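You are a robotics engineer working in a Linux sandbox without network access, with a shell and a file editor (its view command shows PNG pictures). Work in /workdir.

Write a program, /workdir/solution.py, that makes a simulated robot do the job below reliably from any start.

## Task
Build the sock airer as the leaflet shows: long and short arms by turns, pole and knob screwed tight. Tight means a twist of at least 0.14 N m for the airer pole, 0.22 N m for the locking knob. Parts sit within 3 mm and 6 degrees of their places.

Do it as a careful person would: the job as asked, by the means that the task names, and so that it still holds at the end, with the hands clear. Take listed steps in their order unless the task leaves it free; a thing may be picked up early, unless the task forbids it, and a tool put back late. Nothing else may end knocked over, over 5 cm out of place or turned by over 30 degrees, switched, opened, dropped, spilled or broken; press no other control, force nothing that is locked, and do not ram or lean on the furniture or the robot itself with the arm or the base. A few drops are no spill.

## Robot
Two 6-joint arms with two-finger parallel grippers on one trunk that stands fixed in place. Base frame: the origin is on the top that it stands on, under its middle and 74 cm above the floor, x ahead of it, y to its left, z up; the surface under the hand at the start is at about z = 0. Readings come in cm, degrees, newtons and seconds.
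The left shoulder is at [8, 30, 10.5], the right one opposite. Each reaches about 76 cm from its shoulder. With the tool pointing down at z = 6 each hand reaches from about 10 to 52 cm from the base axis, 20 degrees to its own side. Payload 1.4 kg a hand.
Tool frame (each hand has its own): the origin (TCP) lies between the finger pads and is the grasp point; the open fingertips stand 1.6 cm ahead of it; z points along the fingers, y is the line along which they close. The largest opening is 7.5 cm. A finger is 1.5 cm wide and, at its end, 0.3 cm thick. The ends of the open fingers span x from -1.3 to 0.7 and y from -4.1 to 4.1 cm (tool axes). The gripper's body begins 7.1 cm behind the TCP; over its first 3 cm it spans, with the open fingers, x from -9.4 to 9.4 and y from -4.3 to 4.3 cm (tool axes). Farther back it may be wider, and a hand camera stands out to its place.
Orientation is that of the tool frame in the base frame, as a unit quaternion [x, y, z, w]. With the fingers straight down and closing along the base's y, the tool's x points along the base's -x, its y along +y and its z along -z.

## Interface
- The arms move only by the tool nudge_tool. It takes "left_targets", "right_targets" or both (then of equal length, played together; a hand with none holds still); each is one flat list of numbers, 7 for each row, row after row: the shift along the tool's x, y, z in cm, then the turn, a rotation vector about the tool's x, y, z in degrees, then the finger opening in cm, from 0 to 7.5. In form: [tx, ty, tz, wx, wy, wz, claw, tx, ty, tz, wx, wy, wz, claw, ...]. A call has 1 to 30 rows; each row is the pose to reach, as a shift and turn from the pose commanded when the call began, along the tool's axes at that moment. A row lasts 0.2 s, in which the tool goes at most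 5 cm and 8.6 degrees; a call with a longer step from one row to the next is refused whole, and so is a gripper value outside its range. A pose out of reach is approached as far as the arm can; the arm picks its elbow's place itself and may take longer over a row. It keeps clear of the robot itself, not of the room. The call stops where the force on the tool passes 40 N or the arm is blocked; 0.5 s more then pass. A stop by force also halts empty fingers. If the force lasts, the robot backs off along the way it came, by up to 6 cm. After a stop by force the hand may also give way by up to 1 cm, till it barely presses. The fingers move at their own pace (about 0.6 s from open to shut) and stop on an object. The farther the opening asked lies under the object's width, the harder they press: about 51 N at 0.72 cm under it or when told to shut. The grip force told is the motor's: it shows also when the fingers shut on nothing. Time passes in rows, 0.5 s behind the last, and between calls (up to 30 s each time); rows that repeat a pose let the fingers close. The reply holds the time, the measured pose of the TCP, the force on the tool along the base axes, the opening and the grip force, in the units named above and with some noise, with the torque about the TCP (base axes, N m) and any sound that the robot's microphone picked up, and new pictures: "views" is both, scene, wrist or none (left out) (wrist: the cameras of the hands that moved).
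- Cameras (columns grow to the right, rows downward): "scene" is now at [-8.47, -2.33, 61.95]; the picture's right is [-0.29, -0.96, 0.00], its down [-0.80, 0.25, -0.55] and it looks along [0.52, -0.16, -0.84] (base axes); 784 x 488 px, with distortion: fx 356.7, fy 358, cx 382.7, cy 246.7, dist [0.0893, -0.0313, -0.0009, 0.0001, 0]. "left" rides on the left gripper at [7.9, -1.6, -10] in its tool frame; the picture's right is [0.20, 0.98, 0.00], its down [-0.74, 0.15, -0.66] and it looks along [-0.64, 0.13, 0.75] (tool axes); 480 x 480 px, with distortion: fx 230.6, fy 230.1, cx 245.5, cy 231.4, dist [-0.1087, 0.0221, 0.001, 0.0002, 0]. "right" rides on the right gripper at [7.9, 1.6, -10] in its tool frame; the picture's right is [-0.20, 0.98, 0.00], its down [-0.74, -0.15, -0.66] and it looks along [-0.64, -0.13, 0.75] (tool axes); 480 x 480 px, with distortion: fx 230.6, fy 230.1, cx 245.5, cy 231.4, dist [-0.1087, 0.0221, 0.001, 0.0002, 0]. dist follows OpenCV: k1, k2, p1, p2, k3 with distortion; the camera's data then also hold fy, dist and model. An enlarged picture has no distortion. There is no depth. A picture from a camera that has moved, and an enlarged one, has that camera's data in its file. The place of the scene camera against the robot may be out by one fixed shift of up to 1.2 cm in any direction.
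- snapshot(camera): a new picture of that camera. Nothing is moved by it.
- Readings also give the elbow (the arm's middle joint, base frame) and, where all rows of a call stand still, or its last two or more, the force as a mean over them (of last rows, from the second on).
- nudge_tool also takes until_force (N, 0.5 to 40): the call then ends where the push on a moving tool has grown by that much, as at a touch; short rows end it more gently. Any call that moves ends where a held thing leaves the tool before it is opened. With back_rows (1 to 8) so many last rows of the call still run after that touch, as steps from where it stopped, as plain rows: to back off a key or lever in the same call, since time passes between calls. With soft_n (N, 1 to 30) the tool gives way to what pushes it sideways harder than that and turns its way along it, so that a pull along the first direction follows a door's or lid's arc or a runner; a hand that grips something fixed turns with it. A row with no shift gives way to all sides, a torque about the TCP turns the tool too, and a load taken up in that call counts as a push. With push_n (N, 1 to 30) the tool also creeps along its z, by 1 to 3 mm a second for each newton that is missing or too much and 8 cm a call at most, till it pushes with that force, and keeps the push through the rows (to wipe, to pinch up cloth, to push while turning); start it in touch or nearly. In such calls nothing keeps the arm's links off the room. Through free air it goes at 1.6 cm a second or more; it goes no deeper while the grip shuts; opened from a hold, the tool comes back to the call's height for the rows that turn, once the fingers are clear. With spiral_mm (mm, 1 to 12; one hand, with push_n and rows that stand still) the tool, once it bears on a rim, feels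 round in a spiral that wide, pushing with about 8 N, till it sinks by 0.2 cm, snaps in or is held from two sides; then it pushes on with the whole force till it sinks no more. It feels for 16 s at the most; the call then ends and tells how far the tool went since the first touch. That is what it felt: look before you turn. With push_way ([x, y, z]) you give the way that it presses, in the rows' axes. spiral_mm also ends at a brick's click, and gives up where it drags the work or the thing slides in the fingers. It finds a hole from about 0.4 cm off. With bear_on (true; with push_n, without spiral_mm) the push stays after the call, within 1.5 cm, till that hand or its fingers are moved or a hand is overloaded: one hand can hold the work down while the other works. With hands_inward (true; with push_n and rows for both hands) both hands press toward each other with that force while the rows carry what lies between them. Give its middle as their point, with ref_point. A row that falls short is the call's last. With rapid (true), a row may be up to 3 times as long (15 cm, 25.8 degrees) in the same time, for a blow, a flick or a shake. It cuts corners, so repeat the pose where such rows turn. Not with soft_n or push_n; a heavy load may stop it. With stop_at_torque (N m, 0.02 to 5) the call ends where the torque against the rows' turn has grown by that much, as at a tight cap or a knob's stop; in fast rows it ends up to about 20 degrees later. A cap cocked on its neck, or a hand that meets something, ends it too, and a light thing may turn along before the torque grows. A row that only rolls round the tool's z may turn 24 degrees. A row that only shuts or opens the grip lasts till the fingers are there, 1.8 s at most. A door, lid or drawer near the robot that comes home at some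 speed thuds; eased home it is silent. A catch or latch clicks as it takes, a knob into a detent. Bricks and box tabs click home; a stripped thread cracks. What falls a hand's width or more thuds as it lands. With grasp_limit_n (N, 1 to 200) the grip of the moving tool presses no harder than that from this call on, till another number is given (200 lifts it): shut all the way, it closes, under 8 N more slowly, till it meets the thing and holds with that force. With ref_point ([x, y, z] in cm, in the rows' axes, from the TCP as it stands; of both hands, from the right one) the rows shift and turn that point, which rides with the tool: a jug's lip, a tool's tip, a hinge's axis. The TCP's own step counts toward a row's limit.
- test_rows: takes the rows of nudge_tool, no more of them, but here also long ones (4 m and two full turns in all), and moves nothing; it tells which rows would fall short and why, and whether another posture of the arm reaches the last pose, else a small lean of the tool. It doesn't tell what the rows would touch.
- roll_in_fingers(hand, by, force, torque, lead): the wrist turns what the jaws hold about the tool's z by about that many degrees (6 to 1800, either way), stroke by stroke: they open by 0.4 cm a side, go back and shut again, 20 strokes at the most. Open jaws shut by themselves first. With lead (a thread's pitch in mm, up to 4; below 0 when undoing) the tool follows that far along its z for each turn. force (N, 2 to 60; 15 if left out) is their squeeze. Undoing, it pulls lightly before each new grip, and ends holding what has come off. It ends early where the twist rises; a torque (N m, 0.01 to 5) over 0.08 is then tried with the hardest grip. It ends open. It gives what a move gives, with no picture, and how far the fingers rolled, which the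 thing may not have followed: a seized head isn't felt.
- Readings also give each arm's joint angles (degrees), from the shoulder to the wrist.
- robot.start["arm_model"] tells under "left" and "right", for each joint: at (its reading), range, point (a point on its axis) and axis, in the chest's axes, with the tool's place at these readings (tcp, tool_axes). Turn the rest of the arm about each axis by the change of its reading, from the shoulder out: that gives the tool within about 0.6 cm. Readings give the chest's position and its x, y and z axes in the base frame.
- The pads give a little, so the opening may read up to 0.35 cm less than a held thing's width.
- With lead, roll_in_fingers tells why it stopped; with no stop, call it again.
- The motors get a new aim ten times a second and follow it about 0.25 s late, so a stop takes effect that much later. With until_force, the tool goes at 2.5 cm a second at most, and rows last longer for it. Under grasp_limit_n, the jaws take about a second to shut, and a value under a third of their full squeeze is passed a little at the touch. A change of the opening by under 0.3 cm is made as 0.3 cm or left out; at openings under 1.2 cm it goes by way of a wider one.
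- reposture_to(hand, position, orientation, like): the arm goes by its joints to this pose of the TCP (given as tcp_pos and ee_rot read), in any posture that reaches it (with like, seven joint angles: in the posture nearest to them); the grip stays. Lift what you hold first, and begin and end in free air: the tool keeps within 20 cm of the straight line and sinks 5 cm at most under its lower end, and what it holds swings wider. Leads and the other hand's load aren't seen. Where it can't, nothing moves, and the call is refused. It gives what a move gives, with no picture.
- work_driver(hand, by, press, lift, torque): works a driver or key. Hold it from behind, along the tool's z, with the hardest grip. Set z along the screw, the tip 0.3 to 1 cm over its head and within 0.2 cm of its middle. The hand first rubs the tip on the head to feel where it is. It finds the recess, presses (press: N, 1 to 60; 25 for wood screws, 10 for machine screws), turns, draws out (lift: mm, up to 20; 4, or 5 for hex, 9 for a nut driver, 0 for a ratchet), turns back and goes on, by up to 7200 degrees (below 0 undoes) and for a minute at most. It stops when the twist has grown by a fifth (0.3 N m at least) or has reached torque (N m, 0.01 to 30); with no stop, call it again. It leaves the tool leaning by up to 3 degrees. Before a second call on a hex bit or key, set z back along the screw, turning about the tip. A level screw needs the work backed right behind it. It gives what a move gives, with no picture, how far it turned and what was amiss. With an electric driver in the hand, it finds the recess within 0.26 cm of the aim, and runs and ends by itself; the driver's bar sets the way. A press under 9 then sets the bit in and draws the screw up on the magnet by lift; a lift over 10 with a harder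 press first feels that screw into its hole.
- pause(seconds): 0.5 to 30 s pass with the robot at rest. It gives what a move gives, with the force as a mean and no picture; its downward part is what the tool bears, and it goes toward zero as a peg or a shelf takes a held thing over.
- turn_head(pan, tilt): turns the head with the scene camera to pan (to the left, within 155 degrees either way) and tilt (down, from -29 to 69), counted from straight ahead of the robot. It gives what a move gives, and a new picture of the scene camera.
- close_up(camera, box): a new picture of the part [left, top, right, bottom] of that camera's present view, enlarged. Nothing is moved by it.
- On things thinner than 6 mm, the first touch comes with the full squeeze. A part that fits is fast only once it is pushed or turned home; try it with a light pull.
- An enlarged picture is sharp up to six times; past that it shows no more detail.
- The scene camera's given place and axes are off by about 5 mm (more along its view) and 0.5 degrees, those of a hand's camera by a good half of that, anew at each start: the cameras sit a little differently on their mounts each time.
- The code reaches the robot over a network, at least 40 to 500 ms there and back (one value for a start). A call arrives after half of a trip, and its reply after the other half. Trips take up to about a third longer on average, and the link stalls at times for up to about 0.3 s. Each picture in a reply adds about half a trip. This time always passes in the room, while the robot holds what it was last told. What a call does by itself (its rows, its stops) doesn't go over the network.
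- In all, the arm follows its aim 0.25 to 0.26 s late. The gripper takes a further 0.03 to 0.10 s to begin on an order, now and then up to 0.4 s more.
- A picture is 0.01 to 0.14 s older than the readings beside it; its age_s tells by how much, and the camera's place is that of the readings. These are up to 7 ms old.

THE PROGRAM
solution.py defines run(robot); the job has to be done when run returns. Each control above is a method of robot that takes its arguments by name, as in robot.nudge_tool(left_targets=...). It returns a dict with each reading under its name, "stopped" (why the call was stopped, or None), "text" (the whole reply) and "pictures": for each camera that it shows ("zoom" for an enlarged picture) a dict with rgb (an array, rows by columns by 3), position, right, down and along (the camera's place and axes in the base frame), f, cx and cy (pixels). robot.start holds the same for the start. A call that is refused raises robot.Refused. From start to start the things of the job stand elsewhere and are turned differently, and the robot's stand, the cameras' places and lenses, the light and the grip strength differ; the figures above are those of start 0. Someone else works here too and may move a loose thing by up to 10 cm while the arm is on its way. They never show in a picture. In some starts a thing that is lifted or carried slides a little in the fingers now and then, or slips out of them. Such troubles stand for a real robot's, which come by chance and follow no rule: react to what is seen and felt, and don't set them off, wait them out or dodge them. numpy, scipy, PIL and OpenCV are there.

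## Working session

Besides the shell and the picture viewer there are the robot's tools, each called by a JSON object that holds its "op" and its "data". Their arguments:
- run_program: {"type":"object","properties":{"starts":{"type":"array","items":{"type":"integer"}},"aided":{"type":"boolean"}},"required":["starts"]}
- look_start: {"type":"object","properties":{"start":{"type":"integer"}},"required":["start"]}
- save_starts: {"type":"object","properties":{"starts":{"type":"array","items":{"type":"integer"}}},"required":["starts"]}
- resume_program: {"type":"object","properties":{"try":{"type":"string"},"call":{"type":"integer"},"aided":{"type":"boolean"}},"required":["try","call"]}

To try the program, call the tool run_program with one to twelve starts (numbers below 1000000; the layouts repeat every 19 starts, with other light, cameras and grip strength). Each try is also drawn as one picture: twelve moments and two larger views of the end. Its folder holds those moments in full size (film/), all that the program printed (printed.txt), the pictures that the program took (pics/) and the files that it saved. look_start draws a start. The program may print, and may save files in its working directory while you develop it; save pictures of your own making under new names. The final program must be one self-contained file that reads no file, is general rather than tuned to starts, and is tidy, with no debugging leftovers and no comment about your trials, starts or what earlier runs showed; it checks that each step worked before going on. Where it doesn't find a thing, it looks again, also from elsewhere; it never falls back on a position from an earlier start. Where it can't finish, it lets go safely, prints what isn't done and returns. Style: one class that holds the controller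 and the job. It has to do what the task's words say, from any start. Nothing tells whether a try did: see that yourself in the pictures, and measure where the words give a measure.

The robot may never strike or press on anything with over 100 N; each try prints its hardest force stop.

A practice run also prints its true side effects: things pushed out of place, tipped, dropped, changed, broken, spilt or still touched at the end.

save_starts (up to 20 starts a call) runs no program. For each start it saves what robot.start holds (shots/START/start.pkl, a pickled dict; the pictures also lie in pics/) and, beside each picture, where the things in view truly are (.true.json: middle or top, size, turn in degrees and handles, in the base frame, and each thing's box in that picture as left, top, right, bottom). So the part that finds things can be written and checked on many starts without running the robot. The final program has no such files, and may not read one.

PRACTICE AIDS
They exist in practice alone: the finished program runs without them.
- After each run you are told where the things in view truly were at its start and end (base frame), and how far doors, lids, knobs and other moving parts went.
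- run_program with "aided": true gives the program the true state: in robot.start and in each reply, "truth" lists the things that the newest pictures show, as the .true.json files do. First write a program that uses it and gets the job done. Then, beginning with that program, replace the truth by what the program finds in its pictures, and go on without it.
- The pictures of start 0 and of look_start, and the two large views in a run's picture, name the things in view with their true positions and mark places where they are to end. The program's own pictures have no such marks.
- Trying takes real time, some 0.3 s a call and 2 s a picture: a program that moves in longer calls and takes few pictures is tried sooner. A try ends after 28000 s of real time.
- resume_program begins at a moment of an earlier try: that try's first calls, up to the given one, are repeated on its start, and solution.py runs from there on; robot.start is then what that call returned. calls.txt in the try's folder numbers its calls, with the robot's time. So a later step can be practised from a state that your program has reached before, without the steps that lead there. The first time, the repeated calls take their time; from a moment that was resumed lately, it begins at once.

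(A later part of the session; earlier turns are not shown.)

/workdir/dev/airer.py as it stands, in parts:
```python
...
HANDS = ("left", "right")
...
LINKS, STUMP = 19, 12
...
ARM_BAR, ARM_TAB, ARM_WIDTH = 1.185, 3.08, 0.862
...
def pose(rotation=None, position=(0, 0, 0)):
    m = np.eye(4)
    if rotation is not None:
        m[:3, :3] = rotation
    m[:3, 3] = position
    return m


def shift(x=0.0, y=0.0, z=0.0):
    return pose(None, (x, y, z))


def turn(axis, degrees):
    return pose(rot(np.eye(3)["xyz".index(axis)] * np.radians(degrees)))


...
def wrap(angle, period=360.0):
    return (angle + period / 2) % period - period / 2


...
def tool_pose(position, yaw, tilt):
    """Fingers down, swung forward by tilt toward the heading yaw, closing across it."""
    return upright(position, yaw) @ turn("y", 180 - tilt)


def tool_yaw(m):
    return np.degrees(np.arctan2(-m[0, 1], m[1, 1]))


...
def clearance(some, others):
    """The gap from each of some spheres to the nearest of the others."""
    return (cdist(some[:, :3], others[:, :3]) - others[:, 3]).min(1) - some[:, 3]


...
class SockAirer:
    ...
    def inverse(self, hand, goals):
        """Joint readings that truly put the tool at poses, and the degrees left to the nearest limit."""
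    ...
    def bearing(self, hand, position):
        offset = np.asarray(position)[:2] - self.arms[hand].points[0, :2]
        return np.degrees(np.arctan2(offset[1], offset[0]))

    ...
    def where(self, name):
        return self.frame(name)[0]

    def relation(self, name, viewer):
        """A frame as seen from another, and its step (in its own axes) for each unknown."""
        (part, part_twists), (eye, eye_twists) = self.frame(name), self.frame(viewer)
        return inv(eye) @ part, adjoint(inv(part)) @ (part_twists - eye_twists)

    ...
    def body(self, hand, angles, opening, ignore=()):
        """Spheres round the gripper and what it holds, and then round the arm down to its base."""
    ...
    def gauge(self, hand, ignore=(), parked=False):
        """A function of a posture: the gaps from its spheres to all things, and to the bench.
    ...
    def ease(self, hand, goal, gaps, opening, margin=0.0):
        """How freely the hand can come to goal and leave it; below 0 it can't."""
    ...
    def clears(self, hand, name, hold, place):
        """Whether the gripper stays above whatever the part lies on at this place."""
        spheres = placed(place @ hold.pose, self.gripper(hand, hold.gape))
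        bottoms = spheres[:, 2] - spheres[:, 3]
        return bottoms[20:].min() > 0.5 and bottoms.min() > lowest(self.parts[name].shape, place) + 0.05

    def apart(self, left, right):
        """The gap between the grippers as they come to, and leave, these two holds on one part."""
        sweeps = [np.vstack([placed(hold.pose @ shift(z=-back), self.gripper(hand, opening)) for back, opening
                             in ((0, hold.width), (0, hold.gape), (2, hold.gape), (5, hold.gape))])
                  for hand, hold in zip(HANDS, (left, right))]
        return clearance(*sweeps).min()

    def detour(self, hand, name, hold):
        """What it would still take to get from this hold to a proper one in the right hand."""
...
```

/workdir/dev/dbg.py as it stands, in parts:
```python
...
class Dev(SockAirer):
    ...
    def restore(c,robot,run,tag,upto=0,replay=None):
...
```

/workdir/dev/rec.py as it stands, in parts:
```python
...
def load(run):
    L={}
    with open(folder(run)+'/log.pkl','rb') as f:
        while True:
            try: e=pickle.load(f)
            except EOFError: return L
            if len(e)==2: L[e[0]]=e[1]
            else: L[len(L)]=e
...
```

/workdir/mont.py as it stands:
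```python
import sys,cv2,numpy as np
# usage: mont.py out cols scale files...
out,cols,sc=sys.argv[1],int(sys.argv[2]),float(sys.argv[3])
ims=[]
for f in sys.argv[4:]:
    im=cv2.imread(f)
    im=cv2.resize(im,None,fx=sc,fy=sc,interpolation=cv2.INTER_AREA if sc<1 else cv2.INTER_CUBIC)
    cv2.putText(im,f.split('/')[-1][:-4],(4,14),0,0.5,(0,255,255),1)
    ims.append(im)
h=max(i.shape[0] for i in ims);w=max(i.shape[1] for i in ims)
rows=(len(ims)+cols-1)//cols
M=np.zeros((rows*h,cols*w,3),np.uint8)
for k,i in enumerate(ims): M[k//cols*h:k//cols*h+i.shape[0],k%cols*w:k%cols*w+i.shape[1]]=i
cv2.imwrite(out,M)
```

```bash
cd /workdir; grep -E "^(--|!!|==|PRINT|   TRUE|   missing)" runs/027_start155/dev.txt | grep -v "checkpoint" | cut -c1-170 | head -90
```

```text
-- pick pole right from None mid [ 48.4 -55.5  10.5] lean 0 low 1.1 x [ 1. -0. -0.] hold [ 0.  0. 12.] tilt 35 proper
PRINT The pole took a twist of 0.28 N m.
PRINT The pole is fitted.
-- pick hub right from None mid [44.3 17.3  1.6] lean 0 low 0.0 x [ 1.    0.09 -0.  ] hold [-0.3 -0.3  2.3] tilt 35 proper
!! INJECT drop hub mid [42.6 12.9  9.2] lean 1 low 7.6 x [ 1.    0.03 -0.01]
PRINT Setback: injected drop.
== RECOVER injected drop
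-- identify hub scene: mid [39.1 13.6  1.6] lean 0 low 0.0 x [ 0.96  0.27 -0.  ]
   TRUE airer hub [38.3, 13.9, 1.6] 106.0 0 [0.0, 3.2]
   TRUE hub cover [37.1, -4.0, 0.7] 50.0 0 [0.0, 1.3]
   missing [] done 1
-- pick hub right from None mid [39.1 13.6  1.6] lean 0 low 0.0 x [ 0.96  0.27 -0.  ] hold [-0.3 -0.3  2.3] tilt 35 proper
!! INJECT drop hub mid [39.1 13.6  2.4] lean 0 low 0.8 x [ 0.96  0.27 -0.01]
PRINT Setback: injected drop.
== RECOVER injected drop
-- identify hub scene: mid [40.4 13.4  1.6] lean 0 low 0.0 x [ 0.98  0.2  -0.  ]
-- identify long 2 scene: mid [36.2 13.2  1.6] lean 177 low -0.0 x [-1.    0.02  0.04]
   TRUE airer hub [39.5, 13.6, 1.6] 102.0 0 [0.0, 3.2]
   TRUE long airer arm [28.4, 13.4, 3.2] -1.0 30 [1.4, 5.1]
   TRUE hub cover [37.1, -4.0, 0.7] 50.0 0 [0.0, 1.3]
   missing [] done 1
-- pick hub right from None mid [40.4 13.4  1.6] lean 0 low 0.0 x [ 0.98  0.2  -0.  ] hold [-0.2 -0.2  2.3] tilt 30 proper
PRINT The hub isn't where it was seen.
-- identify hub right: mid [47.1 13.   1.6] lean 0 low -0.0 x [0.98 0.2  0.  ]
-- pick hub right from None mid [47.1 13.   1.6] lean 0 low -0.0 x [0.98 0.2  0.  ] hold [-0.3 -0.3  2.3] tilt 35 proper
PRINT The hub is fitted.
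-- pick long 4 right from None mid [30.1  4.1  3.1] lean 0 low 1.2 x [ 1. -0.  0.] hold [ 4.5  0.  -0.1] tilt 30 proper
PRINT The long 4 is fitted.
-- pick long 3 right from None mid [30.2  8.5  3. ] lean 0 low 1.1 x [ 1. -0.  0.] hold [ 4.5  0.  -0.1] tilt 30 proper
PRINT The long 3 is fitted.
-- pick long 2 left from None mid [36.1 13.1  1.6] lean 177 low -0.0 x [-1.    0.02  0.04] hold [ 2.3 -0.  -1.8] tilt 165 
PRINT The long 2 isn't where it was seen.
-- identify long 2 left: mid [30.8 13.   3. ] lean 0 low 1.1 x [-1.    0.06  0.  ]
-- pick long 2 left from None mid [30.8 13.   3. ] lean 0 low 1.1 x [-1.    0.06  0.  ] hold [13.1 -0.   0.6] tilt 42 
PRINT The long 2 isn't where it was seen.
-- identify long 2 left: None
-- identify long 2 scene: None
-- identify long 2 scene: mid [30.8 13.   2.3] lean 163 low 0.3 x [-0.99 -0.01  0.12]
-- pick long 2 left from None mid [30.8 13.   2.3] lean 163 low 0.3 x [-0.99 -0.01  0.12] hold [ 2.7 -0.  -1.8] tilt 150 
PRINT The long 2 isn't where it was seen.
-- identify long 2 left: mid [29.9 17.9  3. ] lean 0 low 1.1 x [ 1.   -0.02 -0.  ]
-- pick long 2 right from None mid [29.9 17.9  3. ] lean 0 low 1.1 x [ 1.   -0.02 -0.  ] hold [ 4.5  0.  -0.1] tilt 35 proper
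PRINT The long 2 is fitted.
-- pick long 1 right from None mid [30.1 17.4  3. ] lean 0 low 1.1 x [ 1. -0.  0.] hold [ 4.5  0.  -0.1] tilt 30 proper
PRINT The long 1 has to be taken another way.
-- pick long 1 left from None mid [30.5 18.7  2.7] lean 4 low 1.3 x [ 1.    0.01 -0.07] hold [ 4.5  0.  -0.1] tilt 30 proper
PRINT The long 1 isn't where it was seen.
-- identify long 1 left: mid [33.6  9.9  1.6] lean 177 low 0.0 x [ 1.   -0.01  0.05]
-- pick long 1 left from None mid [33.6  9.9  1.6] lean 177 low 0.0 x [ 1.   -0.01  0.05] hold [ 8.7 -0.  -1.8] tilt 165 
PRINT The long 1 isn't where it was seen.
-- identify long 1 left: mid [27.3 12.7  1.4] lean 90 low 0.7 x [-1.    0.01  0.04]
-- pick long 1 left from None mid [27.3 12.7  1.4] lean 90 low 0.7 x [-1.    0.01  0.04] hold [12.8  1.4 -0.6] tilt 90 
PRINT The long 1 isn't where it was seen.
-- identify long 1 left: None
-- identify long 1 scene: None
-- identify long 1 scene: None
-- identify long 1 scene: None
-- identify long 1 scene: None
-- identify long 1 scene: None
-- identify long 1 scene: mid [29.9 12.6  3.1] lean 79 low 1.7 x [ 1.   -0.04  0.08]
-- pick long 1 left from None mid [29.9 12.6  3.1] lean 79 low 1.7 x [ 1.   -0.04  0.08] hold [11.6 -1.4 -0.6] tilt 90 
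-- pick long 1 right from left mid [35.4  2.9 13.4] lean 81 low 6.7 x [-0.07  0.35 -0.93] hold [ 4.5  0.  -0.1] tilt 30 proper
-- pick long 1 left from right mid [38.   1.7 27.3] lean 90 low 25.8 x [ 0.96  0.23 -0.16] hold [ 8.2 -0.  -1.7] tilt 180 
PRINT Setback: the long 1 isn't in the right hand as it was.
== RECOVER the long 1 isn't in the right hand as it was
   TRUE long airer arm [39.9, -22.9, 18.5] -35.0 2 [16.3, 20.6]
   TRUE long airer arm [-10.5, -68.6, 16.3] -113.0 91 [14.6, 17.9]
   TRUE long airer arm [28.2, -24.9, 18.2] -125.0 3 [15.9, 20.6]
   TRUE long airer arm [26.1, -13.2, 18.4] 145.0 3 [16.3, 20.6]
   missing [] done 5
-- pick long 1 left from right mid [37.2  3.5 28. ] lean 90 low 26.5 x [ 0.97  0.19 -0.15] hold [ 8.2 -0.  -1.7] tilt 180 
PRINT Setback: the long 1 isn't in the right hand as it was.
== RECOVER the long 1 isn't in the right hand as it was
PRINT Setback: the right arm was stopped in row 8 (right hand): the force on the tool passed its limit at 45 N (the readings are from after the stop); the commanded pose 
== RECOVER the right arm was stopped in row 8 (right hand): the force on the tool passed its limit at 45 N (the readings are from after the stop); the commanded pose is n
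PRINT Setback: the right arm was stopped in row 8 (right hand): the force on the tool passed its limit at 48 N (the readings are from after the stop); the commanded pose 
== RECOVER the right arm was stopped in row 8 (right hand): the force on the tool passed its limit at 48 N (the readings are from after the stop); the commanded pose is n
PRINT Setback: the right arm was stopped in row 8 (right hand): the force on the tool passed its limit at 50 N (the readings are from after the stop); the commanded pose 
== RECOVER the right arm was stopped in row 8 (right hand): the force on the tool passed its limit at 50 N (the readings are from after the stop); the commanded pose is n
PRINT Setback: the right arm was stopped in row 8 (right hand): the force on the tool passed its limit at 49 N (the readings are from after the stop); the commanded pose 
== RECOVER the right arm was stopped in row 8 (right hand): the force on the tool passed its limit at 49 N (the readings are from after the stop); the commanded pose is n
PRINT Setback: the right arm was stopped in row 8 (right hand): the force on the tool passed its limit at 48 N (the readings are from after the stop); the commanded pose 
== RECOVER the right arm was stopped in row 8 (right hand): the force on the tool passed its limit at 48 N (the readings are from after the stop); the commanded pose is n
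PRINT Setback: the right arm was stopped in row 8 (right hand): the force on the tool passed its limit at 47 N (the readings are from after the stop); the commanded pose 
== RECOVER the right arm was stopped in row 8 (right hand): the force on the tool passed its limit at 47 N (the readings are from after the stop); the commanded pose is n
PRINT Setback: the right arm was stopped in row 8 (right hand): the force on the tool passed its limit at 44 N (the readings are from after the stop); the commanded pose 
== RECOVER the right arm was stopped in row 8 (right hand): the force on the tool passed its limit at 44 N (the readings are from after the stop); the commanded pose is n
PRINT Setback: the right arm was stopped in row 8 (right hand): the force on the tool passed its limit at 44 N (the readings are from after the stop); the commanded pose 
PRINT Not fitted: long 1, short 1, short 2, short 3, short 4, cover, knob.
```

```bash
cd /workdir; grep -E "^(--|!!|==|PRINT|   TRUE|   missing)" runs/027_start159/dev.txt | grep -v "checkpoint" | cut -c1-170 | head -44;  grep -E "^(--|!!|==|PRINT|   TRUE|   missing)" runs/027_start158/dev.txt | grep -v "checkpoint" | cut -c1-170 | head -9
```

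```text
-- pick pole right from None mid [ 48.5 -54.9  10.4] lean 0 low 1.0 x [ 1. -0. -0.] hold [ 0.  0. 12.] tilt 35 proper
!! INJECT drop pole mid [ 35.8 -19.8  16.4] lean 2 low 6.9 x [-0.1   0.99 -0.03]
PRINT Setback: injected drop.
== RECOVER injected drop
-- identify pole scene: mid [ 40.1 -27.7   1.3] lean 90 low -0.1 x [-0.    0.01 -1.  ]
   TRUE airer pole [39.4, -31.4, 1.7] 14.0 98 [-1.0, 4.5]
   missing [] done 0
-- pick pole right from None mid [ 40.1 -27.7   1.3] lean 90 low -0.1 x [-0.    0.01 -1.  ] hold [-0.8  0.   5.4] tilt 60 
PRINT Setback: the pole doesn't stand as it was set down.
== RECOVER the pole doesn't stand as it was set down
-- identify pole scene: mid [ 46.7 -28.4   1.2] lean 90 low -0.0 x [-0. -0. -1.]
   TRUE airer pole [46.0, -28.9, 1.3] 162.0 90 [-0.2, 2.7]
   missing [] done 0
-- pick pole right from None mid [ 46.7 -28.4   1.2] lean 90 low -0.0 x [-0. -0. -1.] hold [-0.8  0.   5.3] tilt 70 
!! INJECT drop pole mid [ 45.5 -30.    6.4] lean 88 low 4.9 x [-0.02 -0.03 -1.  ]
PRINT Setback: injected drop.
== RECOVER injected drop
-- identify pole scene: mid [ 45.8 -29.1   1.2] lean 90 low -0.0 x [-0. -0. -1.]
   TRUE airer pole [45.0, -29.6, 1.3] 159.0 90 [-0.1, 2.6]
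   missing [] done 0
-- pick pole right from None mid [ 45.8 -29.1   1.2] lean 90 low -0.0 x [-0. -0. -1.] hold [-0.8  0.   5.3] tilt 70 
-- pick pole left from right mid [ 36.1 -11.3   8.7] lean 85 low 6.6 x [-0.18  0.33 -0.93] hold [ 0.  0. 12.] tilt 35 proper
PRINT Setback: the left arm fell short.
== RECOVER the left arm fell short
   TRUE airer pole [-10.7, -62.2, 16.3] -24.0 93 [14.6, 18.1]
   missing [] done 0
-- pick pole left from right mid [33.3  2.1  9.8] lean 91 low 8.5 x [-0.05  0.09 -0.99] hold [ 0.  0. 12.] tilt 35 proper
-- pick pole right from None mid [33.2 -3.7  9.4] lean 0 low -0.0 x [ 0.16 -0.99 -0.  ] hold [ 0.  0. 12.] tilt 35 proper
PRINT Setback: the pole and its place don't look as they should.
== RECOVER the pole and its place don't look as they should
   TRUE airer pole [32.7, -18.1, 13.3] 122.0 0 [3.9, 22.7]
   missing [] done 0
PRINT Setback: the pole and its place don't look as they should.
== RECOVER the pole and its place don't look as they should
   TRUE airer pole [32.7, -18.1, 13.3] 23.0 0 [3.8, 22.7]
   missing [] done 0
PRINT Setback: the pole and its place don't look as they should.
== RECOVER the pole and its place don't look as they should
   TRUE airer pole [32.7, -18.1, 13.2] -75.0 0 [3.8, 22.7]
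   missing [] done 0
PRINT Setback: the pole and its place don't look as they should.
== RECOVER the pole and its place don't look as they should
   TRUE airer pole [32.7, -18.1, 13.2] -173.0 0 [3.8, 22.6]
   missing [] done 0
-- pick pole right from None mid [ 48.6 -54.9  10.4] lean 0 low 1.0 x [ 1. -0. -0.] hold [ 0.  0. 12.] tilt 35 proper
!! INJECT drop pole mid [ 44.1 -32.3  16.6] lean 3 low 7.1 x [ 0.57  0.82 -0.06]
PRINT Setback: injected drop.
== RECOVER injected drop
-- identify pole scene: mid [ 34.9 -42.8   0.9] lean 90 low -0.4 x [ 0.   -0.01 -1.  ]
   TRUE airer pole [33.9, -43.0, 1.3] 0.0 90 [-0.4, 2.9]
   missing [] done 0
PRINT Setback: neither hand can take the pole.
== RECOVER neither hand can take the pole
```

```bash
cd /workdir; for d in runs/021_* runs/023_* runs/027_*; do grep -E "^(--|!!|==|PRINT|   TRUE)" $d/dev.txt | grep -v checkpoint | grep -E -B1 -A3 "^== RECOVER.*(left the tool|slipped|slid)" | grep -v "^PRINT Setback" | grep -vE "^--$" | cut -c1-130 | sed "s|^|${d#runs/} |" | grep -vE "TRUE.*18\.[0-9]\]"; done | head -70
```

```text
021_start107 == RECOVER the right arm was stopped in row 7 (right hand): the held thing left the tool; the commanded pose is now the measured o
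021_start107 == RECOVER the right arm was stopped in row 6 (right hand): the held thing left the tool; the commanded pose is now the measured o
021_start107    TRUE short airer arm [15.3, -54.2, 2.3] 13.0 90 [0.0, 4.6]
021_start107    TRUE airer pole [29.8, -55.3, 3.4] -62.0 76 [-0.1, 6.8]
021_start107 -- identify pole scene: mid [ 31.5 -54.9   3.1] lean 82 low 0.5 x [-0.1  -0.09 -0.99]
021_start108 == RECOVER the right arm was stopped in row 5 (right hand): the held thing left the tool; the commanded pose is now the measured o
021_start108    TRUE airer hub [24.4, 24.1, 1.6] 170.0 0 [0.0, 3.2]
021_start108    TRUE hub cover [41.8, -3.2, 0.7] -14.0 0 [0.0, 1.3]
021_start108    TRUE locking knob [34.0, -43.5, 1.5] 55.0 68 [-1.2, 4.2]
021_start108 == RECOVER the right arm was stopped in row 6 (right hand): the held thing left the tool; the commanded pose is now the measured o
021_start108    TRUE hub cover [41.8, -3.2, 0.7] -14.0 0 [0.0, 1.3]
021_start108    TRUE locking knob [34.0, -43.5, 1.5] 55.0 68 [-1.2, 4.2]
021_start108 -- identify hub scene: None
027_start153 == RECOVER the left arm was stopped in row 7 (left hand): the held thing left the tool; the commanded pose is now the measured one
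027_start153 -- identify short 4 scene: mid [16.5 10.2  0.4] lean 90 low -0.0 x [ 0.57 -0.82 -0.01]
027_start153    TRUE short airer arm [15.7, 10.0, 0.5] -56.0 90 [0.0, 0.9]
027_start153 -- pick short 4 left from None mid [16.5 10.2  0.4] lean 90 low -0.0 x [ 0.57 -0.82 -0.01] hold [ 8.2 -1.3 -0.6] tilt 90 
027_start153 == RECOVER the left arm was stopped in row 5 (left hand): the held thing left the tool; the commanded pose is now the measured one
027_start153 -- identify short 2 scene: mid [14.3 10.7  0.4] lean 90 low -0.0 x [-0.05 -1.   -0.  ]
027_start153 -- identify short 4 scene: None
027_start153    TRUE short airer arm [13.5, 10.5, 0.5] -93.0 90 [0.0, 0.9]
027_start162 == RECOVER the left arm was stopped in row 9 (left hand): the held thing left the tool; the commanded pose is now the measured one
027_start162 -- identify long 1 scene: mid [39.9 17.7  0.4] lean 91 low -0.0 x [ 0.97 -0.24  0.  ]
027_start162    TRUE long airer arm [40.1, 17.0, 0.5] -14.0 90 [0.0, 0.9]
```

```bash
cd /workdir; grep -n "" runs/027_start159/dev.txt | awk '/pick pole right from None mid \[ 33.2/{f=1} f' | cut -c1-170 | head -50
```

```text
(no output)
```

```bash
cd /workdir; awk '/pick pole right from None mid \[ ?33.2/{f=1} f' runs/027_start159/dev.txt | cut -c1-170 | head -46; for d in runs/021_* runs/023_*; do python - "$d" <<'E'
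import sys; sys.path.insert(0,'/workdir/dev')
import rec
d=sys.argv[1].split('/')[-1]; L=rec.load(d)
ev=[(n,r['time_s'],'left' if 'left_targets' in kw else 'right') for n,(name,kw,r,f) in L.items() if name=='nudge_tool' and not isinstance(r,str) and r['stopped'] and 'left the tool' in r['stopped']]
if ev: print(d,ev)
E
done
```

```text
-- pick pole right from None mid [33.2 -3.7  9.4] lean 0 low -0.0 x [ 0.16 -0.99 -0.  ] hold [ 0.  0. 12.] tilt 35 proper
[180] fit right x1.9 pole:0.89 sur 4.3
[182] fit right x1.5 pole:0.89 sur 2.1
[183] at pole right dev [-0.03 -0.02  0.08] [ 0.3 -0.1  0.3] sd 0.09 F[-1.6, -0.2, 1.0] Tz -0.04 o6.5 g0.0 
[184] shut pole right dev [-0.12  0.    0.16] [ 0.2 -0.  -0. ] sd 0.09 F[-0.2, 0.1, -0.2] Tz 0.03 o2.41 g37.9 
[186] fit right x1.2 pole:0.82 sur 2.4
[186] held pole right dev [-0.15  0.05  0.14] [ 0.4  0.5 -0.2] sd 0.07 F[0.6, -0.1, -3.1] Tz 0.03 o2.41 g38.2 
[188] fit right x1.2 pole:0.83 sur 0.8
[188] held pole right dev [-0.12  0.05  0.11] [ 0.4  0.4 -0.2] sd 0.07 F[3.2, 0.6, 2.2] Tz -0.06 o2.41 g38.3 
[189] fit right x3.3 pole:0.82 foot:0.81 sur 5.9
[189] watch pole off [0.06 0.59 3.67] [ 0.5 -1.7 -0.6] sd 0.05 F[3.2, 0.6, 2.2] Tz -0.06 o2.41 g38.3 
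[191] fit right x3.5 pole:0.84 foot:0.87 sur 2.0
[192] fit scene x6.0 pole:0.87 foot:0.96 sur 3.4
[192] watch pole off [-0.1  -0.43  1.89] [-1.  -0.5  0. ] sd 0.01 F[1.0, 1.0, 1.2] Tz -0.06 o2.41 g37.8 
[197] crept pole off [-0.   -0.02  1.15] [-0.1  0.   0.1] sd 0.04 F[3.7, 0.4, 1.9] Tz -0.03 o2.41 g38.0 
[199] fit right x3.6 pole:0.93 foot:0.89 sur 2.9
[200] fit scene x6.0 pole:0.92 foot:0.98 sur 0.8
[200] watch pole off [0.01 0.02 0.67] [0.2 0.1 0.1] sd 0.01 F[2.9, 0.4, 0.5] Tz -0.02 o2.41 g37.6 
[201] stroke 0.01 pole off [0.   0.   0.63] [  -0.     0.  -100.4] sd 0.05 F[-3.6, -6.3, -8.0] Tz 0.04 o2.4 g37.3 
[203] fit right x3.5 pole:0.56 foot:0.10 sur 2.1
[203] watch pole off [ 0.   -0.    0.61] [   0.     0.  -100.4] sd 0.08 F[-1.5, -1.9, -2.6] Tz 0.0 o3.7 g0.1 
PRINT Setback: the pole and its place don't look as they should.
== RECOVER the pole and its place don't look as they should
== checkpoint rec203 call 203 t=310.6
[209] fit scene x6.0 foot:0.99 sur 1.3
[211] fit scene x5.9 pole:0.85 sur 1.6
   tint pole 1.00
[212] fit scene x6.1 hub:0.94 sur 0.1
[213] fit scene x5.6 long1:0.98 sur 0.0
[214] fit scene x5.9 long2:0.99 sur 0.1
[215] fit scene x5.7 long3:0.97 sur 0.0
[216] fit scene x5.9 long4:0.99 sur 0.1
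[217] fit scene x6.0 short1:0.96 sur 0.1
[218] fit scene x6.1 short2:0.96 sur 0.1
[219] fit scene x6.1 short3:0.97 sur 0.1
[220] fit scene x6.1 short4:0.97 sur 0.1
[221] fit scene x6.0 cover:0.91 sur 0.1
[222] fit scene x6.0 knob:0.99 sur 0.1
   TRUE airer pole [32.7, -18.1, 13.3] 122.0 0 [3.9, 22.7]
   missing [] done 0
== checkpoint pole call 224 t=326.0
[226] fit right x4.7 pole:0.37 foot:0.71 sur 5.2
[227] fit scene x6.0 pole:0.89 foot:0.99 sur 0.3
[227] watch pole off [ 0.   -0.    0.52] [   0.1   -0.  -100.4] sd 0.02 F[-0.8, -0.1, 2.3] Tz 0.02 o6.5 g0.1 
[231] stroke 0.04 pole off [ 0.   -0.    0.48] [ -0.1  -0.  159.3] sd 0.02 F[0.5, -5.5, 0.2] Tz 0.07 o2.4 g32.0 
[233] fit right x3.6 pole:0.57 foot:0.13 sur 1.7
021_start107 [(29, 47.0, 'right'), (33, 50.6, 'right')]
021_start108 [(121, 255.0, 'right'), (150, 333.4, 'right')]
```

```bash
cd /workdir; P=runs/027_start159/ov; python mont.py ov/m.png 4 0.9 $P/0199.jpg $P/0203.jpg $P/0226.jpg $P/0233.jpg; grep -h "fit right" runs/027_start16[0-3]/dev.txt | grep "pole:.* foot" | awk '{print $5,$6}' | head -40 | tr '\n' ';'
```

```text
pole:0.93 foot:0.85;pole:0.94 foot:0.89;pole:0.95 foot:0.92;pole:0.89 foot:0.93;pole:0.89 foot:0.92;pole:0.99 foot:0.89;pole:0.93 foot:0.89;pole:0.90 foot:0.87;pole:0.96 foot:0.85;pole:0.96 foot:0.92;pole:0.88 foot:0.91;pole:0.85 foot:0.89;pole:0.96 foot:0.92;pole:0.94 foot:0.90;pole:0.95 foot:0.90;pole:0.95 foot:0.88;pole:0.96 foot:0.86;pole:0.97 foot:0.92;pole:0.99 foot:0.93;pole:0.95 foot:0.90;pole:0.95 foot:0.94;pole:0.79 foot:0.86;pole:0.85 foot:0.86;pole:0.94 foot:0.95;pole:0.95 foot:0.87;pole:0.94 foot:0.93;pole:0.96 foot:0.87;pole:0.93 foot:0.86;
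```

View /workdir/ov/m.png

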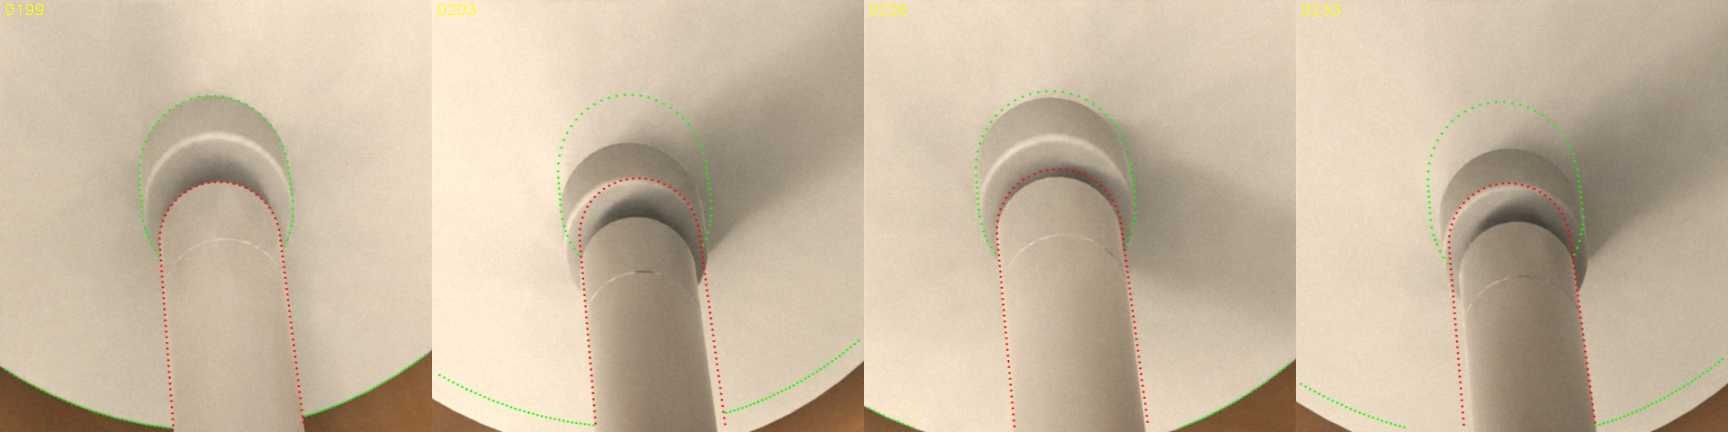

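```bash
cd /workdir; python - <<'E'
import re,glob,numpy as np,collections
S=collections.defaultdict(list)
for d in glob.glob('runs/023_*')+['runs/027_start161','runs/027_start163']:
    L=open(d+'/dev.txt').read().split('\n')
    for i,l in enumerate(L):
        m=re.match(r'\[(\d+)\] fit (right|left) x[\d.]+ ([a-z]+)\d?:([\d.]+) sur',l)
        if m:
            held='held' in L[i+1]
            S[m[3],'held' if held else 'free'].append(float(m[4]))
for k in sorted(S): print(k,len(S[k]),np.percentile(S[k],[0,1,5,25,50]).round(2))
E
awk '/INJECT drop pole/{f=1} f' runs/027_start159/dev.txt | grep -vE "fit scene.*(long|short|hub|cover|knob)" | cut -c1-150 | head -24; awk '/pick long 2 left from None mid \[36.1/{f=1} f' runs/027_start155/dev.txt | grep -E "fit left|fit right|^--" | cut -c1-120 | head -50
```

```text
('cover', 'free') 77 [0.7  0.71 0.75 0.78 0.83]
('cover', 'held') 36 [0.64 0.66 0.71 0.8  0.82]
('hub', 'free') 75 [0.08 0.15 0.74 0.78 0.81]
('hub', 'held') 37 [0.8  0.8  0.8  0.81 0.82]
('knob', 'free') 50 [0.34 0.5  0.7  0.84 0.94]
('knob', 'held') 34 [0.82 0.83 0.85 0.91 0.94]
('long', 'free') 169 [0.   0.   0.28 0.78 0.84]
('long', 'held') 119 [0.77 0.8  0.82 0.87 0.91]
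('pole', 'free') 34 [0.79 0.79 0.79 0.82 0.84]
('pole', 'held') 28 [0.78 0.79 0.81 0.85 0.94]
('short', 'free') 127 [0.57 0.68 0.74 0.85 0.91]
('short', 'held') 114 [0.63 0.77 0.82 0.84 0.87]
!! INJECT drop pole mid [ 35.8 -19.8  16.4] lean 2 low 6.9 x [-0.1   0.99 -0.03]
PRINT Setback: injected drop.
== RECOVER injected drop
== checkpoint rec31 call 31 t=48.8
[35] fit scene x6.0 foot:0.92 sur 0.3
[37] fit scene x5.9 pole:0.13 sur 2.1
[38] fit scene x5.6 pole:0.22 sur 1.6
[51] fit scene x6.1 pole:39.81 sur 3.0
-- identify pole scene: mid [ 40.1 -27.7   1.3] lean 90 low -0.1 x [-0.    0.01 -1.  ]
   TRUE airer pole [39.4, -31.4, 1.7] 14.0 98 [-1.0, 4.5]
   missing [] done 0
== checkpoint pole call 52 t=57.1
-- pick pole right from None mid [ 40.1 -27.7   1.3] lean 90 low -0.1 x [-0.    0.01 -1.  ] hold [-0.8  0.   5.4] tilt 60 
[56] fit right x1.8 pole:0.52 sur 3.1
[57] fit right x1.6 pole:0.53 sur 3.3
[59] fit right x1.6 pole:0.23 sur 3.1
[60] fit right x1.3 pole:0.95 sur 3.3
[62] at pole right dev [-0.08  0.02  0.14] [ 0.  -0.3 -0.2] sd 0.16 F[1.3, 1.6, -2.5] Tz -0.04 o4.1 g0.0 
[63] shut pole right dev [ 0.07 -0.12  0.02] [-0.  -0.3 -0. ] sd 0.16 F[0.2, 0.7, -0.1] Tz 0.03 o2.41 g35.2 
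[65] fit right x1.3 pole:0.96 sur 3.4
[65] held pole right dev [0.02 0.04 0.11] [-0.1  1.4  0. ] sd 0.12 F[-1.0, -0.8, -2.9] Tz 0.05 o2.41 g34.6 
[67] fit right x1.3 pole:0.89 sur 6.1
[67] held pole right dev [0.1  0.05 0.08] [-0.3 -7.6  0.4] sd 0.12 F[1.1, -0.7, 8.0] Tz -0.03 o2.42 g34.8 
[68] down pole at [ 40.98 -34.53   4.34] sd 0.56 F[-2.2, -4.6, 15.3] Tz 0.0 o2.43 g35.4 
-- pick long 2 left from None mid [36.1 13.1  1.6] lean 177 low -0.0 x [-1.    0.02  0.04] hold [ 2.3 -0.  -1.8] tilt 16
[278] fit left x2.0 long2:0.07 sur 3.4
[279] fit left x1.8 long2:0.07 sur 2.4
[281] fit left x2.1 long2:12.78 sur 10.0
[281] fit left x2.1 long2:15.04 sur 7.0
[281] fit left x2.1 long2:19.61 sur 0.0
-- identify long 2 left: mid [30.8 13.   3. ] lean 0 low 1.1 x [-1.    0.06  0.  ]
-- pick long 2 left from None mid [30.8 13.   3. ] lean 0 low 1.1 x [-1.    0.06  0.  ] hold [13.1 -0.   0.6] tilt 42 
[284] fit left x5.1 long2:0.42 sur 3.0
[285] fit left x3.7 long2:0.46 sur 2.6
-- identify long 2 left: None
-- identify long 2 scene: None
-- identify long 2 scene: mid [30.8 13.   2.3] lean 163 low 0.3 x [-0.99 -0.01  0.12]
-- pick long 2 left from None mid [30.8 13.   2.3] lean 163 low 0.3 x [-0.99 -0.01  0.12] hold [ 2.7 -0.  -1.8] tilt 150
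[298] fit left x2.0 long2:0.40 sur 4.2
[299] fit left x1.9 long2:0.18 sur 3.7
[303] fit left x1.9 long2:40.37 sur 5.0
[303] fit left x1.9 long2:72.10 sur 11.0
[303] fit left x1.9 long2:78.96 sur 0.0
-- identify long 2 left: mid [29.9 17.9  3. ] lean 0 low 1.1 x [ 1.   -0.02 -0.  ]
-- pick long 2 right from None mid [29.9 17.9  3. ] lean 0 low 1.1 x [ 1.   -0.02 -0.  ] hold [ 4.5  0.  -0.1] tilt 35 p
[308] fit right x3.1 long2:0.87 sur 2.4
[310] fit right x2.7 long2:0.85 sur 0.9
[314] fit right x2.5 long2:0.84 sur 1.8
[316] fit right x2.5 long2:0.76 sur 1.6
[317] fit right x2.2 long2:0.89 sur 1.9
[318] fit right x1.4 long2:0.81 hub:0.83 pole:0.69 long3:0.82 long4:0.95 sur 2.9
[320] fit right x1.5 long2:0.77 hub:0.83 pole:0.73 long3:0.80 long4:0.94 sur 2.8
[325] fit right x1.6 long2:0.85 hub:0.81 pole:0.68 long3:0.82 long4:0.98 sur 3.0
[328] fit right x1.8 long2:0.00 sur 2.8
[334] fit right x2.5 long2:0.90 hub:0.83 pole:0.66 long3:0.72 long4:0.97 sur 4.1
-- pick long 1 right from None mid [30.1 17.4  3. ] lean 0 low 1.1 x [ 1. -0.  0.] hold [ 4.5  0.  -0.1] tilt 30 proper
[337] fit right x2.9 long1:0.20 sur 2.3
[338] fit right x2.3 long1:0.59 sur 2.6
-- pick long 1 left from None mid [30.5 18.7  2.7] lean 4 low 1.3 x [ 1.    0.01 -0.07] hold [ 4.5  0.  -0.1] tilt 30 pr
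[342] fit left x2.9 long1:0.27 sur 2.7
[343] fit left x2.4 long1:0.43 sur 2.7
[345] fit left x2.6 long1:27.51 sur 10.0
-- identify long 1 left: mid [33.6  9.9  1.6] lean 177 low 0.0 x [ 1.   -0.01  0.05]
-- pick long 1 left from None mid [33.6  9.9  1.6] lean 177 low 0.0 x [ 1.   -0.01  0.05] hold [ 8.7 -0.  -1.8] tilt 165
[348] fit left x2.0 long1:0.20 sur 4.3
[349] fit left x1.9 long1:0.35 sur 4.5
[352] fit left x1.9 long1:29.50 sur 2.0
-- identify long 1 left: mid [27.3 12.7  1.4] lean 90 low 0.7 x [-1.    0.01  0.04]
-- pick long 1 left from None mid [27.3 12.7  1.4] lean 90 low 0.7 x [-1.    0.01  0.04] hold [12.8  1.4 -0.6] tilt 90 
[356] fit left x4.4 long1:0.21 sur 2.2
[357] fit left x3.4 long1:0.18 sur 2.2
-- identify long 1 left: None
-- identify long 1 scene: None
-- identify long 1 scene: None
```

```bash
cd /workdir; cat /tmp/fall.py | head -60; ls runs/027_start162/*.pkl runs/027_start156/*.pkl | tr '\n' ' '; cat > /tmp/a1.py <<'E'
import sys; sys.path.insert(0,'/workdir/dev')
from dbg import *
s=Dev.restore(None,'027_start162','long 1')
name='long 1'; place=s.where(name)
for hand in HANDS:
    gaps=s.gauge(hand,[name],parked=True); b=s.bearing(hand,place[:3,3])
    for h in s.holds['long']:
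        tool=place@h.pose; aside=abs(wrap(tool_yaw(tool)-b))
        if tool[2,2]<-.5 and aside<120 and (h.proper or hand=='left'):
            pad=(h.pose@shift(z=h.depth))[:3,3]
            print(hand,pad.round(1),h.pose[:3,2].round(2),h.proper,'clears',s.clears(hand,name,h,place),'detour',s.detour(hand,name,h),'apart %.2f'%s.apart(h,s.holds['long'][0]),'ease %.2f'%s.ease(hand,tool,gaps,h.gape))
E
python /tmp/a1.py
```

```text
import sys; sys.path.insert(0,'/tmp')
from fake import *
import airer,copy as cp,collections; airer.print=lambda *a:None
def trial(name,run,tag,n,seed=0,verbose=False):
    rng=np.random.default_rng(seed); s0=Fake.restore(None,run,tag); s0.put('board',None,upright((48,-48,0)))
    for h in HANDS: s0.park(h)
    kind=kind_of(name); shape=s0.shapes[kind]; src=s0.where(name)[:2,3]; foot=s0.where('foot')[:2,3]
    things=cKDTree(np.vstack([apply(s0.where(k),p.shape.cloud) for k,p in s0.parts.items() if k!=name]))
    res=collections.Counter(); t0=time.time()
    for i in range(n):
        while True:
            t=rng.uniform(); at=src+t*(foot-src)+rng.normal(size=2)*6; r=rng.integers(len(tumbles(kind)))
            if kind in ARM_LENGTH and rng.uniform()<.8: r=rng.integers(2)
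            P=upright((*at,0),rng.uniform(0,360))@laid(shape,tumbles(kind)[r])
            if things.query(apply(P,shape.cloud))[0].min()>0.5: break
        s=cp.copy(s0); s.believe(s0.belief()); s.arms={h:cp.copy(a) for h,a in s0.arms.items()}; s.now=dict(s0.now); s.put(name,None,P); s.verbose=verbose; s.cur=name
        seq=[]; pick=s.pick; s.pick=lambda h,nm,ho:(seq.append(h[0].upper() if s.parts[nm].parent else h[0]),pick(h,nm,ho))
        s.find=lambda *a: (_ for _ in ()).throw(Setback('put away'))
        try: s.fetch(name); res[''.join(seq)]+=1
        except Setback as e: res['FAIL']+=1; print('   fail',name,'rest',r,'rel',(at-foot).round(0),'x',P[:2,0].round(1),'z',P[:2,2].round(1),''.join(seq),e)
    print(name,dict(res),f'{(time.time()-t0)/n:.1f}s each',flush=True)
if __name__=='__main__':
    for a in sys.argv[1:]:
        name=a.replace('_',' '); trial(name,'020_start0',name,16)
runs/027_start156/ck_end.pkl runs/027_start156/ck_hub.pkl runs/027_start156/ck_long1.pkl runs/027_start156/ck_long2.pkl runs/027_start156/ck_long3.pkl runs/027_start156/ck_long4.pkl runs/027_start156/ck_pole.pkl runs/027_start156/ck_rec1038.pkl runs/027_start156/ck_rec1108.pkl runs/027_start156/ck_rec1182.pkl runs/027_start156/ck_rec1250.pkl runs/027_start156/ck_rec1324.pkl runs/027_start156/ck_rec297.pkl runs/027_start156/ck_rec318.pkl runs/027_start156/ck_rec336.pkl runs/027_start156/ck_rec369.pkl runs/027_start156/ck_rec444.pkl runs/027_start156/ck_rec519.pkl runs/027_start156/ck_rec587.pkl runs/027_start156/ck_rec753.pkl runs/027_start156/ck_rec822.pkl runs/027_start156/ck_rec896.pkl runs/027_start156/ck_rec964.pkl runs/027_start156/ck_short1.pkl runs/027_start156/ck_short2.pkl runs/027_start156/ck_short3.pkl runs/027_start156/ck_short4.pkl runs/027_start156/log.pkl runs/027_start162/ck_cover.pkl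 runs/027_start162/ck_end.pkl runs/027_start162/ck_hub.pkl runs/027_start162/ck_knob.pkl runs/027_start162/ck_long1.pkl runs/027_start162/ck_long2.pkl runs/027_start162/ck_long3.pkl runs/027_start162/ck_long4.pkl runs/027_start162/ck_pole.pkl runs/027_start162/ck_rec308.pkl runs/027_start162/ck_rec330.pkl runs/027_start162/ck_rec443.pkl runs/027_start162/ck_rec645.pkl runs/027_start162/ck_short1.pkl runs/027_start162/ck_short2.pkl runs/027_start162/ck_short3.pkl runs/027_start162/ck_short4.pkl runs/027_start162/log.pkl left [ 2.   0.  -0.6] [-0.5  -0.87  0.  ] False clears True detour 9 apart -1.00 ease -1.30
left [ 2.   0.  -0.6] [-0.26 -0.97  0.  ] False clears True detour 9 apart -0.81 ease 0.51
left [ 2.   0.  -0.6] [ 0. -1.  0.] False clears True detour 9 apart -0.68 ease 0.93
left [ 2.   0.  -0.6] [ 0.26 -0.97  0.  ] False clears True detour 9 apart -0.33 ease 1.50
left [ 2.   0.  -0.6] [ 0.5  -0.87  0.  ] False clears True detour 9 apart 0.19 ease 0.94
left [ 2.   0.  -0.6] [ 0.67 -0.74  0.  ] False clears True detour 5 apart 0.66 ease 0.22
left [ 4.4  0.  -0.6] [-0.5  -0.87  0.  ] False clears True detour 9 apart -0.65 ease -2.11
left [ 4.4  0.  -0.6] [-0.26 -0.97  0.  ] False clears True detour 9 apart -0.71 ease 0.32
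left [ 4.4  0.  -0.6] [ 0. -1.  0.] False clears True detour 9 apart -0.93 ease 0.70
left [ 4.4  0.  -0.6] [ 0.26 -0.97  0.  ] False clears True detour 9 apart -1.12 ease 1.50
left [ 4.4  0.  -0.6] [ 0.5  -0.87  0.  ] False clears True detour 9 apart -0.95 ease 1.50
left [ 4.4  0.  -0.6] [ 0.67 -0.74  0.  ] False clears True detour 9 apart -1.05 ease -0.41
left [ 6.5  0.  -0.6] [-0.5  -0.87  0.  ] False clears True detour 9 apart 0.14 ease -9.30
left [ 6.5  0.  -0.6] [-0.26 -0.97  0.  ] False clears True detour 9 apart 0.11 ease -0.13
left [ 6.5  0.  -0.6] [ 0. -1.  0.] False clears True detour 9 apart -0.11 ease 0.99
left [ 6.5  0.  -0.6] [ 0.26 -0.97  0.  ] False clears True detour 9 apart -0.58 ease 1.50
left [ 6.5  0.  -0.6] [ 0.5  -0.87  0.  ] False clears True detour 9 apart -0.81 ease 1.50
left [ 6.5  0.  -0.6] [ 0.67 -0.74  0.  ] False clears True detour 9 apart -0.76 ease -1.13
left [ 8.2  0.  -0.6] [-0.5  -0.87  0.  ] False clears True detour 5 apart 1.80 ease -9.30
left [ 8.2  0.  -0.6] [-0.26 -0.97  0.  ] False clears True detour 5 apart 1.69 ease -0.60
left [ 8.2  0.  -0.6] [ 0. -1.  0.] False clears True detour 5 apart 1.45 ease 0.74
left [ 8.2  0.  -0.6] [ 0.26 -0.97  0.  ] False clears True detour 5 apart 0.79 ease 1.50
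left [ 8.2  0.  -0.6] [ 0.5  -0.87  0.  ] False clears True detour 9 apart 0.07 ease 1.50
left [ 8.2  0.  -0.6] [ 0.67 -0.74  0.  ] False clears True detour 9 apart -0.52 ease -0.03
left [ 9.   0.  -0.6] [-0.5  -0.87  0.  ] False clears True detour 5 apart 2.59 ease -9.30
left [ 9.   0.  -0.6] [-0.26 -0.97  0.  ] False clears True detour 5 apart 2.48 ease -0.88
left [ 9.   0.  -0.6] [ 0. -1.  0.] False clears True detour 5 apart 2.22 ease 0.61
left [ 9.   0.  -0.6] [ 0.26 -0.97  0.  ] False clears True detour 5 apart 1.55 ease 1.50
left [ 9.   0.  -0.6] [ 0.5  -0.87  0.  ] False clears True detour 5 apart 0.81 ease 1.50
left [ 9.   0.  -0.6] [ 0.67 -0.74  0.  ] False clears True detour 9 apart 0.16 ease 0.67
left [12.   0.  -0.6] [-0.5  -0.87  0.  ] False clears True detour 5 apart 5.51 ease -9.30
left [12.   0.  -0.6] [-0.26 -0.97  0.  ] False clears True detour 5 apart 5.39 ease -9.30
left [12.   0.  -0.6] [ 0. -1.  0.] False clears True detour 5 apart 5.18 ease 0.54
left [12.   0.  -0.6] [ 0.26 -0.97  0.  ] False clears True detour 5 apart 4.46 ease 1.50
left [12.   0.  -0.6] [ 0.5  -0.87  0.  ] False clears True detour 5 apart 3.09 ease 1.50
left [12.   0.  -0.6] [ 0.67 -0.74  0.  ] False clears True detour 5 apart 2.10 ease -1.00
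```

```bash
cd /workdir; sed -i "s/'027_start162','long 1'/'027_start162','long 2'/" /tmp/a1.py; sed -i "s/^name='long 1'/s.forget('long 2'); name='long 1'/" /tmp/a1.py; python /tmp/a1.py | awk '{print}' | grep -E "True clears|detour 5" | cut -c1-120
```

```text
left [ 4.8  0.  -0.6] [ 0.5   0.   -0.87] True clears True detour 9 apart -6.60 ease 1.50
left [ 4.8  0.  -0.6] [ 0.57  0.   -0.82] True clears True detour 9 apart -5.21 ease 1.31
left [12.   0.  -0.6] [-0.5   0.   -0.87] False clears True detour 5 apart 1.49 ease -0.89
right [ 4.8  0.  -0.6] [ 0.5   0.   -0.87] True clears True detour 0 apart -6.60 ease -0.14
right [ 4.8  0.  -0.6] [ 0.57  0.   -0.82] True clears True detour 0 apart -5.21 ease -0.03
```

```bash
cd /workdir; cat > /tmp/a2.py <<'E'
import sys; sys.path.insert(0,'/workdir/dev')
from dbg import *
import time
s=Dev.restore(None,'027_start156','rec444')
name='short 1'
print(s.parts[name].parent, s.relation('left',name)[0].round(2))
def meeting(self,name,holds,N=20000):
    rng = np.random.default_rng(0)
    places = np.tile(np.eye(4), (N, 1, 1))
    places[:, :3, :3] = Rotation.random(len(places), random_state=rng).as_matrix()
    places[:, :3, 3] = rng.uniform((14, -12, 6), (46, 22, 32), (len(places), 3))
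    merit = np.full(len(places), 1.5)
    for (hand, hold), back in product(holds.items(), (0, 8)):
        merit = np.minimum(merit, (self.inverse(hand, places @ hold.pose @ shift(z=-back))[1] - 8) / 10)
        places, merit = places[merit > 0], merit[merit > 0]
    gaps = {hand: self.gauge(hand, [name, *HANDS]) for hand in HANDS}
    out=[]
    for place in places[np.argsort(places[:, 2, 3] / 15 - merit)[:300]]:
        e=[self.ease(hand, place @ hold.pose, gaps[hand], hold.gape, 1.5) for hand, hold in holds.items()]
        bodies = [self.body(hand, self.inverse(hand, place @ hold.pose)[0], hold.gape, (name,)) for hand, hold in holds.items()]
        c=min(clearance(a[-LINKS:], b).min() for a, b in (bodies, bodies[::-1]))
        out.append((min(e),c,*place[:3,3],*place[:3,0],*place[:3,2]))
    return len(places),np.array(out)
for roll in (90,270):
  for x,yaw,tilt in ((8.2,0,0),(8.2,180,0),(8.2,0,-15),(8.2,180,15),(8.2,0,-30),(2,0,42),(2,180,-30)):
    h=copy(s.holds['short'][-1]); h.depth=1.29+.5*np.tan(np.radians(abs(tilt))); h.width=1.185;h.gape=3
    h.pose=shift(x,0,-ARM_BAR/2)@turn('x',roll)@tool_pose((0,0,0),yaw,tilt)@shift(z=-h.depth)
    t=time.time(); n,o=meeting(s,name,{'left':h,'right':s.holds['short'][0]})
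    ok=o[o[:,0]>0] if len(o) else o
    print(roll,x,yaw,tilt,'y',h.pose[1,3].round(1),'apart %.1f'%s.apart(h,s.holds['short'][0]),'reach',n,'ease ok',len(ok),'clear',np.sort(ok[:,1])[::-1][:3].round(1) if len(ok) else '',ok[ok[:,1].argmax()][2:].round(1) if len(ok) else '',f'{time.time()-t:.1f}s')
E
python /tmp/a2.py
```

```text
left [[-0.97  0.    0.26  7.95]
 [ 0.26 -0.    0.97 -1.29]
 [ 0.    1.    0.   -0.58]
 [ 0.    0.    0.    1.  ]]
90 8.2 0 0 y -1.3 apart 1.4 reach 8 ease ok 0 clear   0.1s
90 8.2 180 0 y -1.3 apart -0.1 reach 55 ease ok 9 clear [10.8 10.5 10.4] [15.4 -9.  18.  -0.7  0.6 -0.3 -0.6 -0.4  0.7] 0.4s
90 8.2 0 -15 y -1.4 apart 1.7 reach 8 ease ok 0 clear   0.1s
90 8.2 180 15 y -1.4 apart 0.8 reach 70 ease ok 6 clear [11.8 11.4 11.4] [21.1 -4.8 20.9 -0.4  0.7 -0.6 -0.8 -0.   0.6] 0.4s
90 8.2 0 -30 y -1.4 apart 1.8 reach 8 ease ok 0 clear   0.1s
90 2 0 42 y -1.3 apart 0.7 reach 10 ease ok 2 clear [11.1  9.5] [35.3  6.3 13.5  0.4 -0.2 -0.9  0.3 -0.9  0.3] 0.1s
90 2 180 -30 y -1.4 apart 0.6 reach 25 ease ok 2 clear [9.1 8.2] [21.7 -6.6 23.5 -0.5  0.2 -0.8 -0.8 -0.4  0.4] 0.2s
270 8.2 0 0 y 1.3 apart 1.4 reach 332 ease ok 79 clear [13.9 13.9 13.9] [37.2 -9.7 27.4  0.1  0.8  0.6 -0.2 -0.6  0.8] 2.0s
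270 8.2 180 0 y 1.3 apart -0.1 reach 93 ease ok 9 clear [10.6 10.6 10.6] [36.4 -9.1 29.4  0.7  0.7  0.3 -0.2 -0.2  1. ] 0.6s
270 8.2 0 -15 y 1.4 apart 1.7 reach 269 ease ok 74 clear [14.6 14.4 14.4] [ 43.3 -10.   31.3  -0.1   0.8   0.6  -0.3  -0.6   0.7] 1.9s
270 8.2 180 15 y 1.4 apart 0.8 reach 58 ease ok 6 clear [11.9 11.9 11.9] [ 43.3 -10.1  22.8   0.7   0.7   0.3  -0.1  -0.3   1. ] 0.4s
270 8.2 0 -30 y 1.4 apart 1.8 reach 228 ease ok 57 clear [14.6 14.6 14.6] [37.2 -9.7 27.4  0.1  0.8  0.6 -0.2 -0.6  0.8] 1.6s
270 2 0 42 y 1.3 apart 0.7 reach 301 ease ok 66 clear [12.9 12.6 12.4] [38.7 11.5 31.4  0.4 -0.1  0.9 -0.7 -0.7  0.2] 1.9s
270 2 180 -30 y 1.4 apart 0.4 reach 121 ease ok 9 clear [7.7 7.7 7.7] [35.7  6.6 20.5  0.9  0.4  0.   0.3 -0.9  0.3] 0.7s
```

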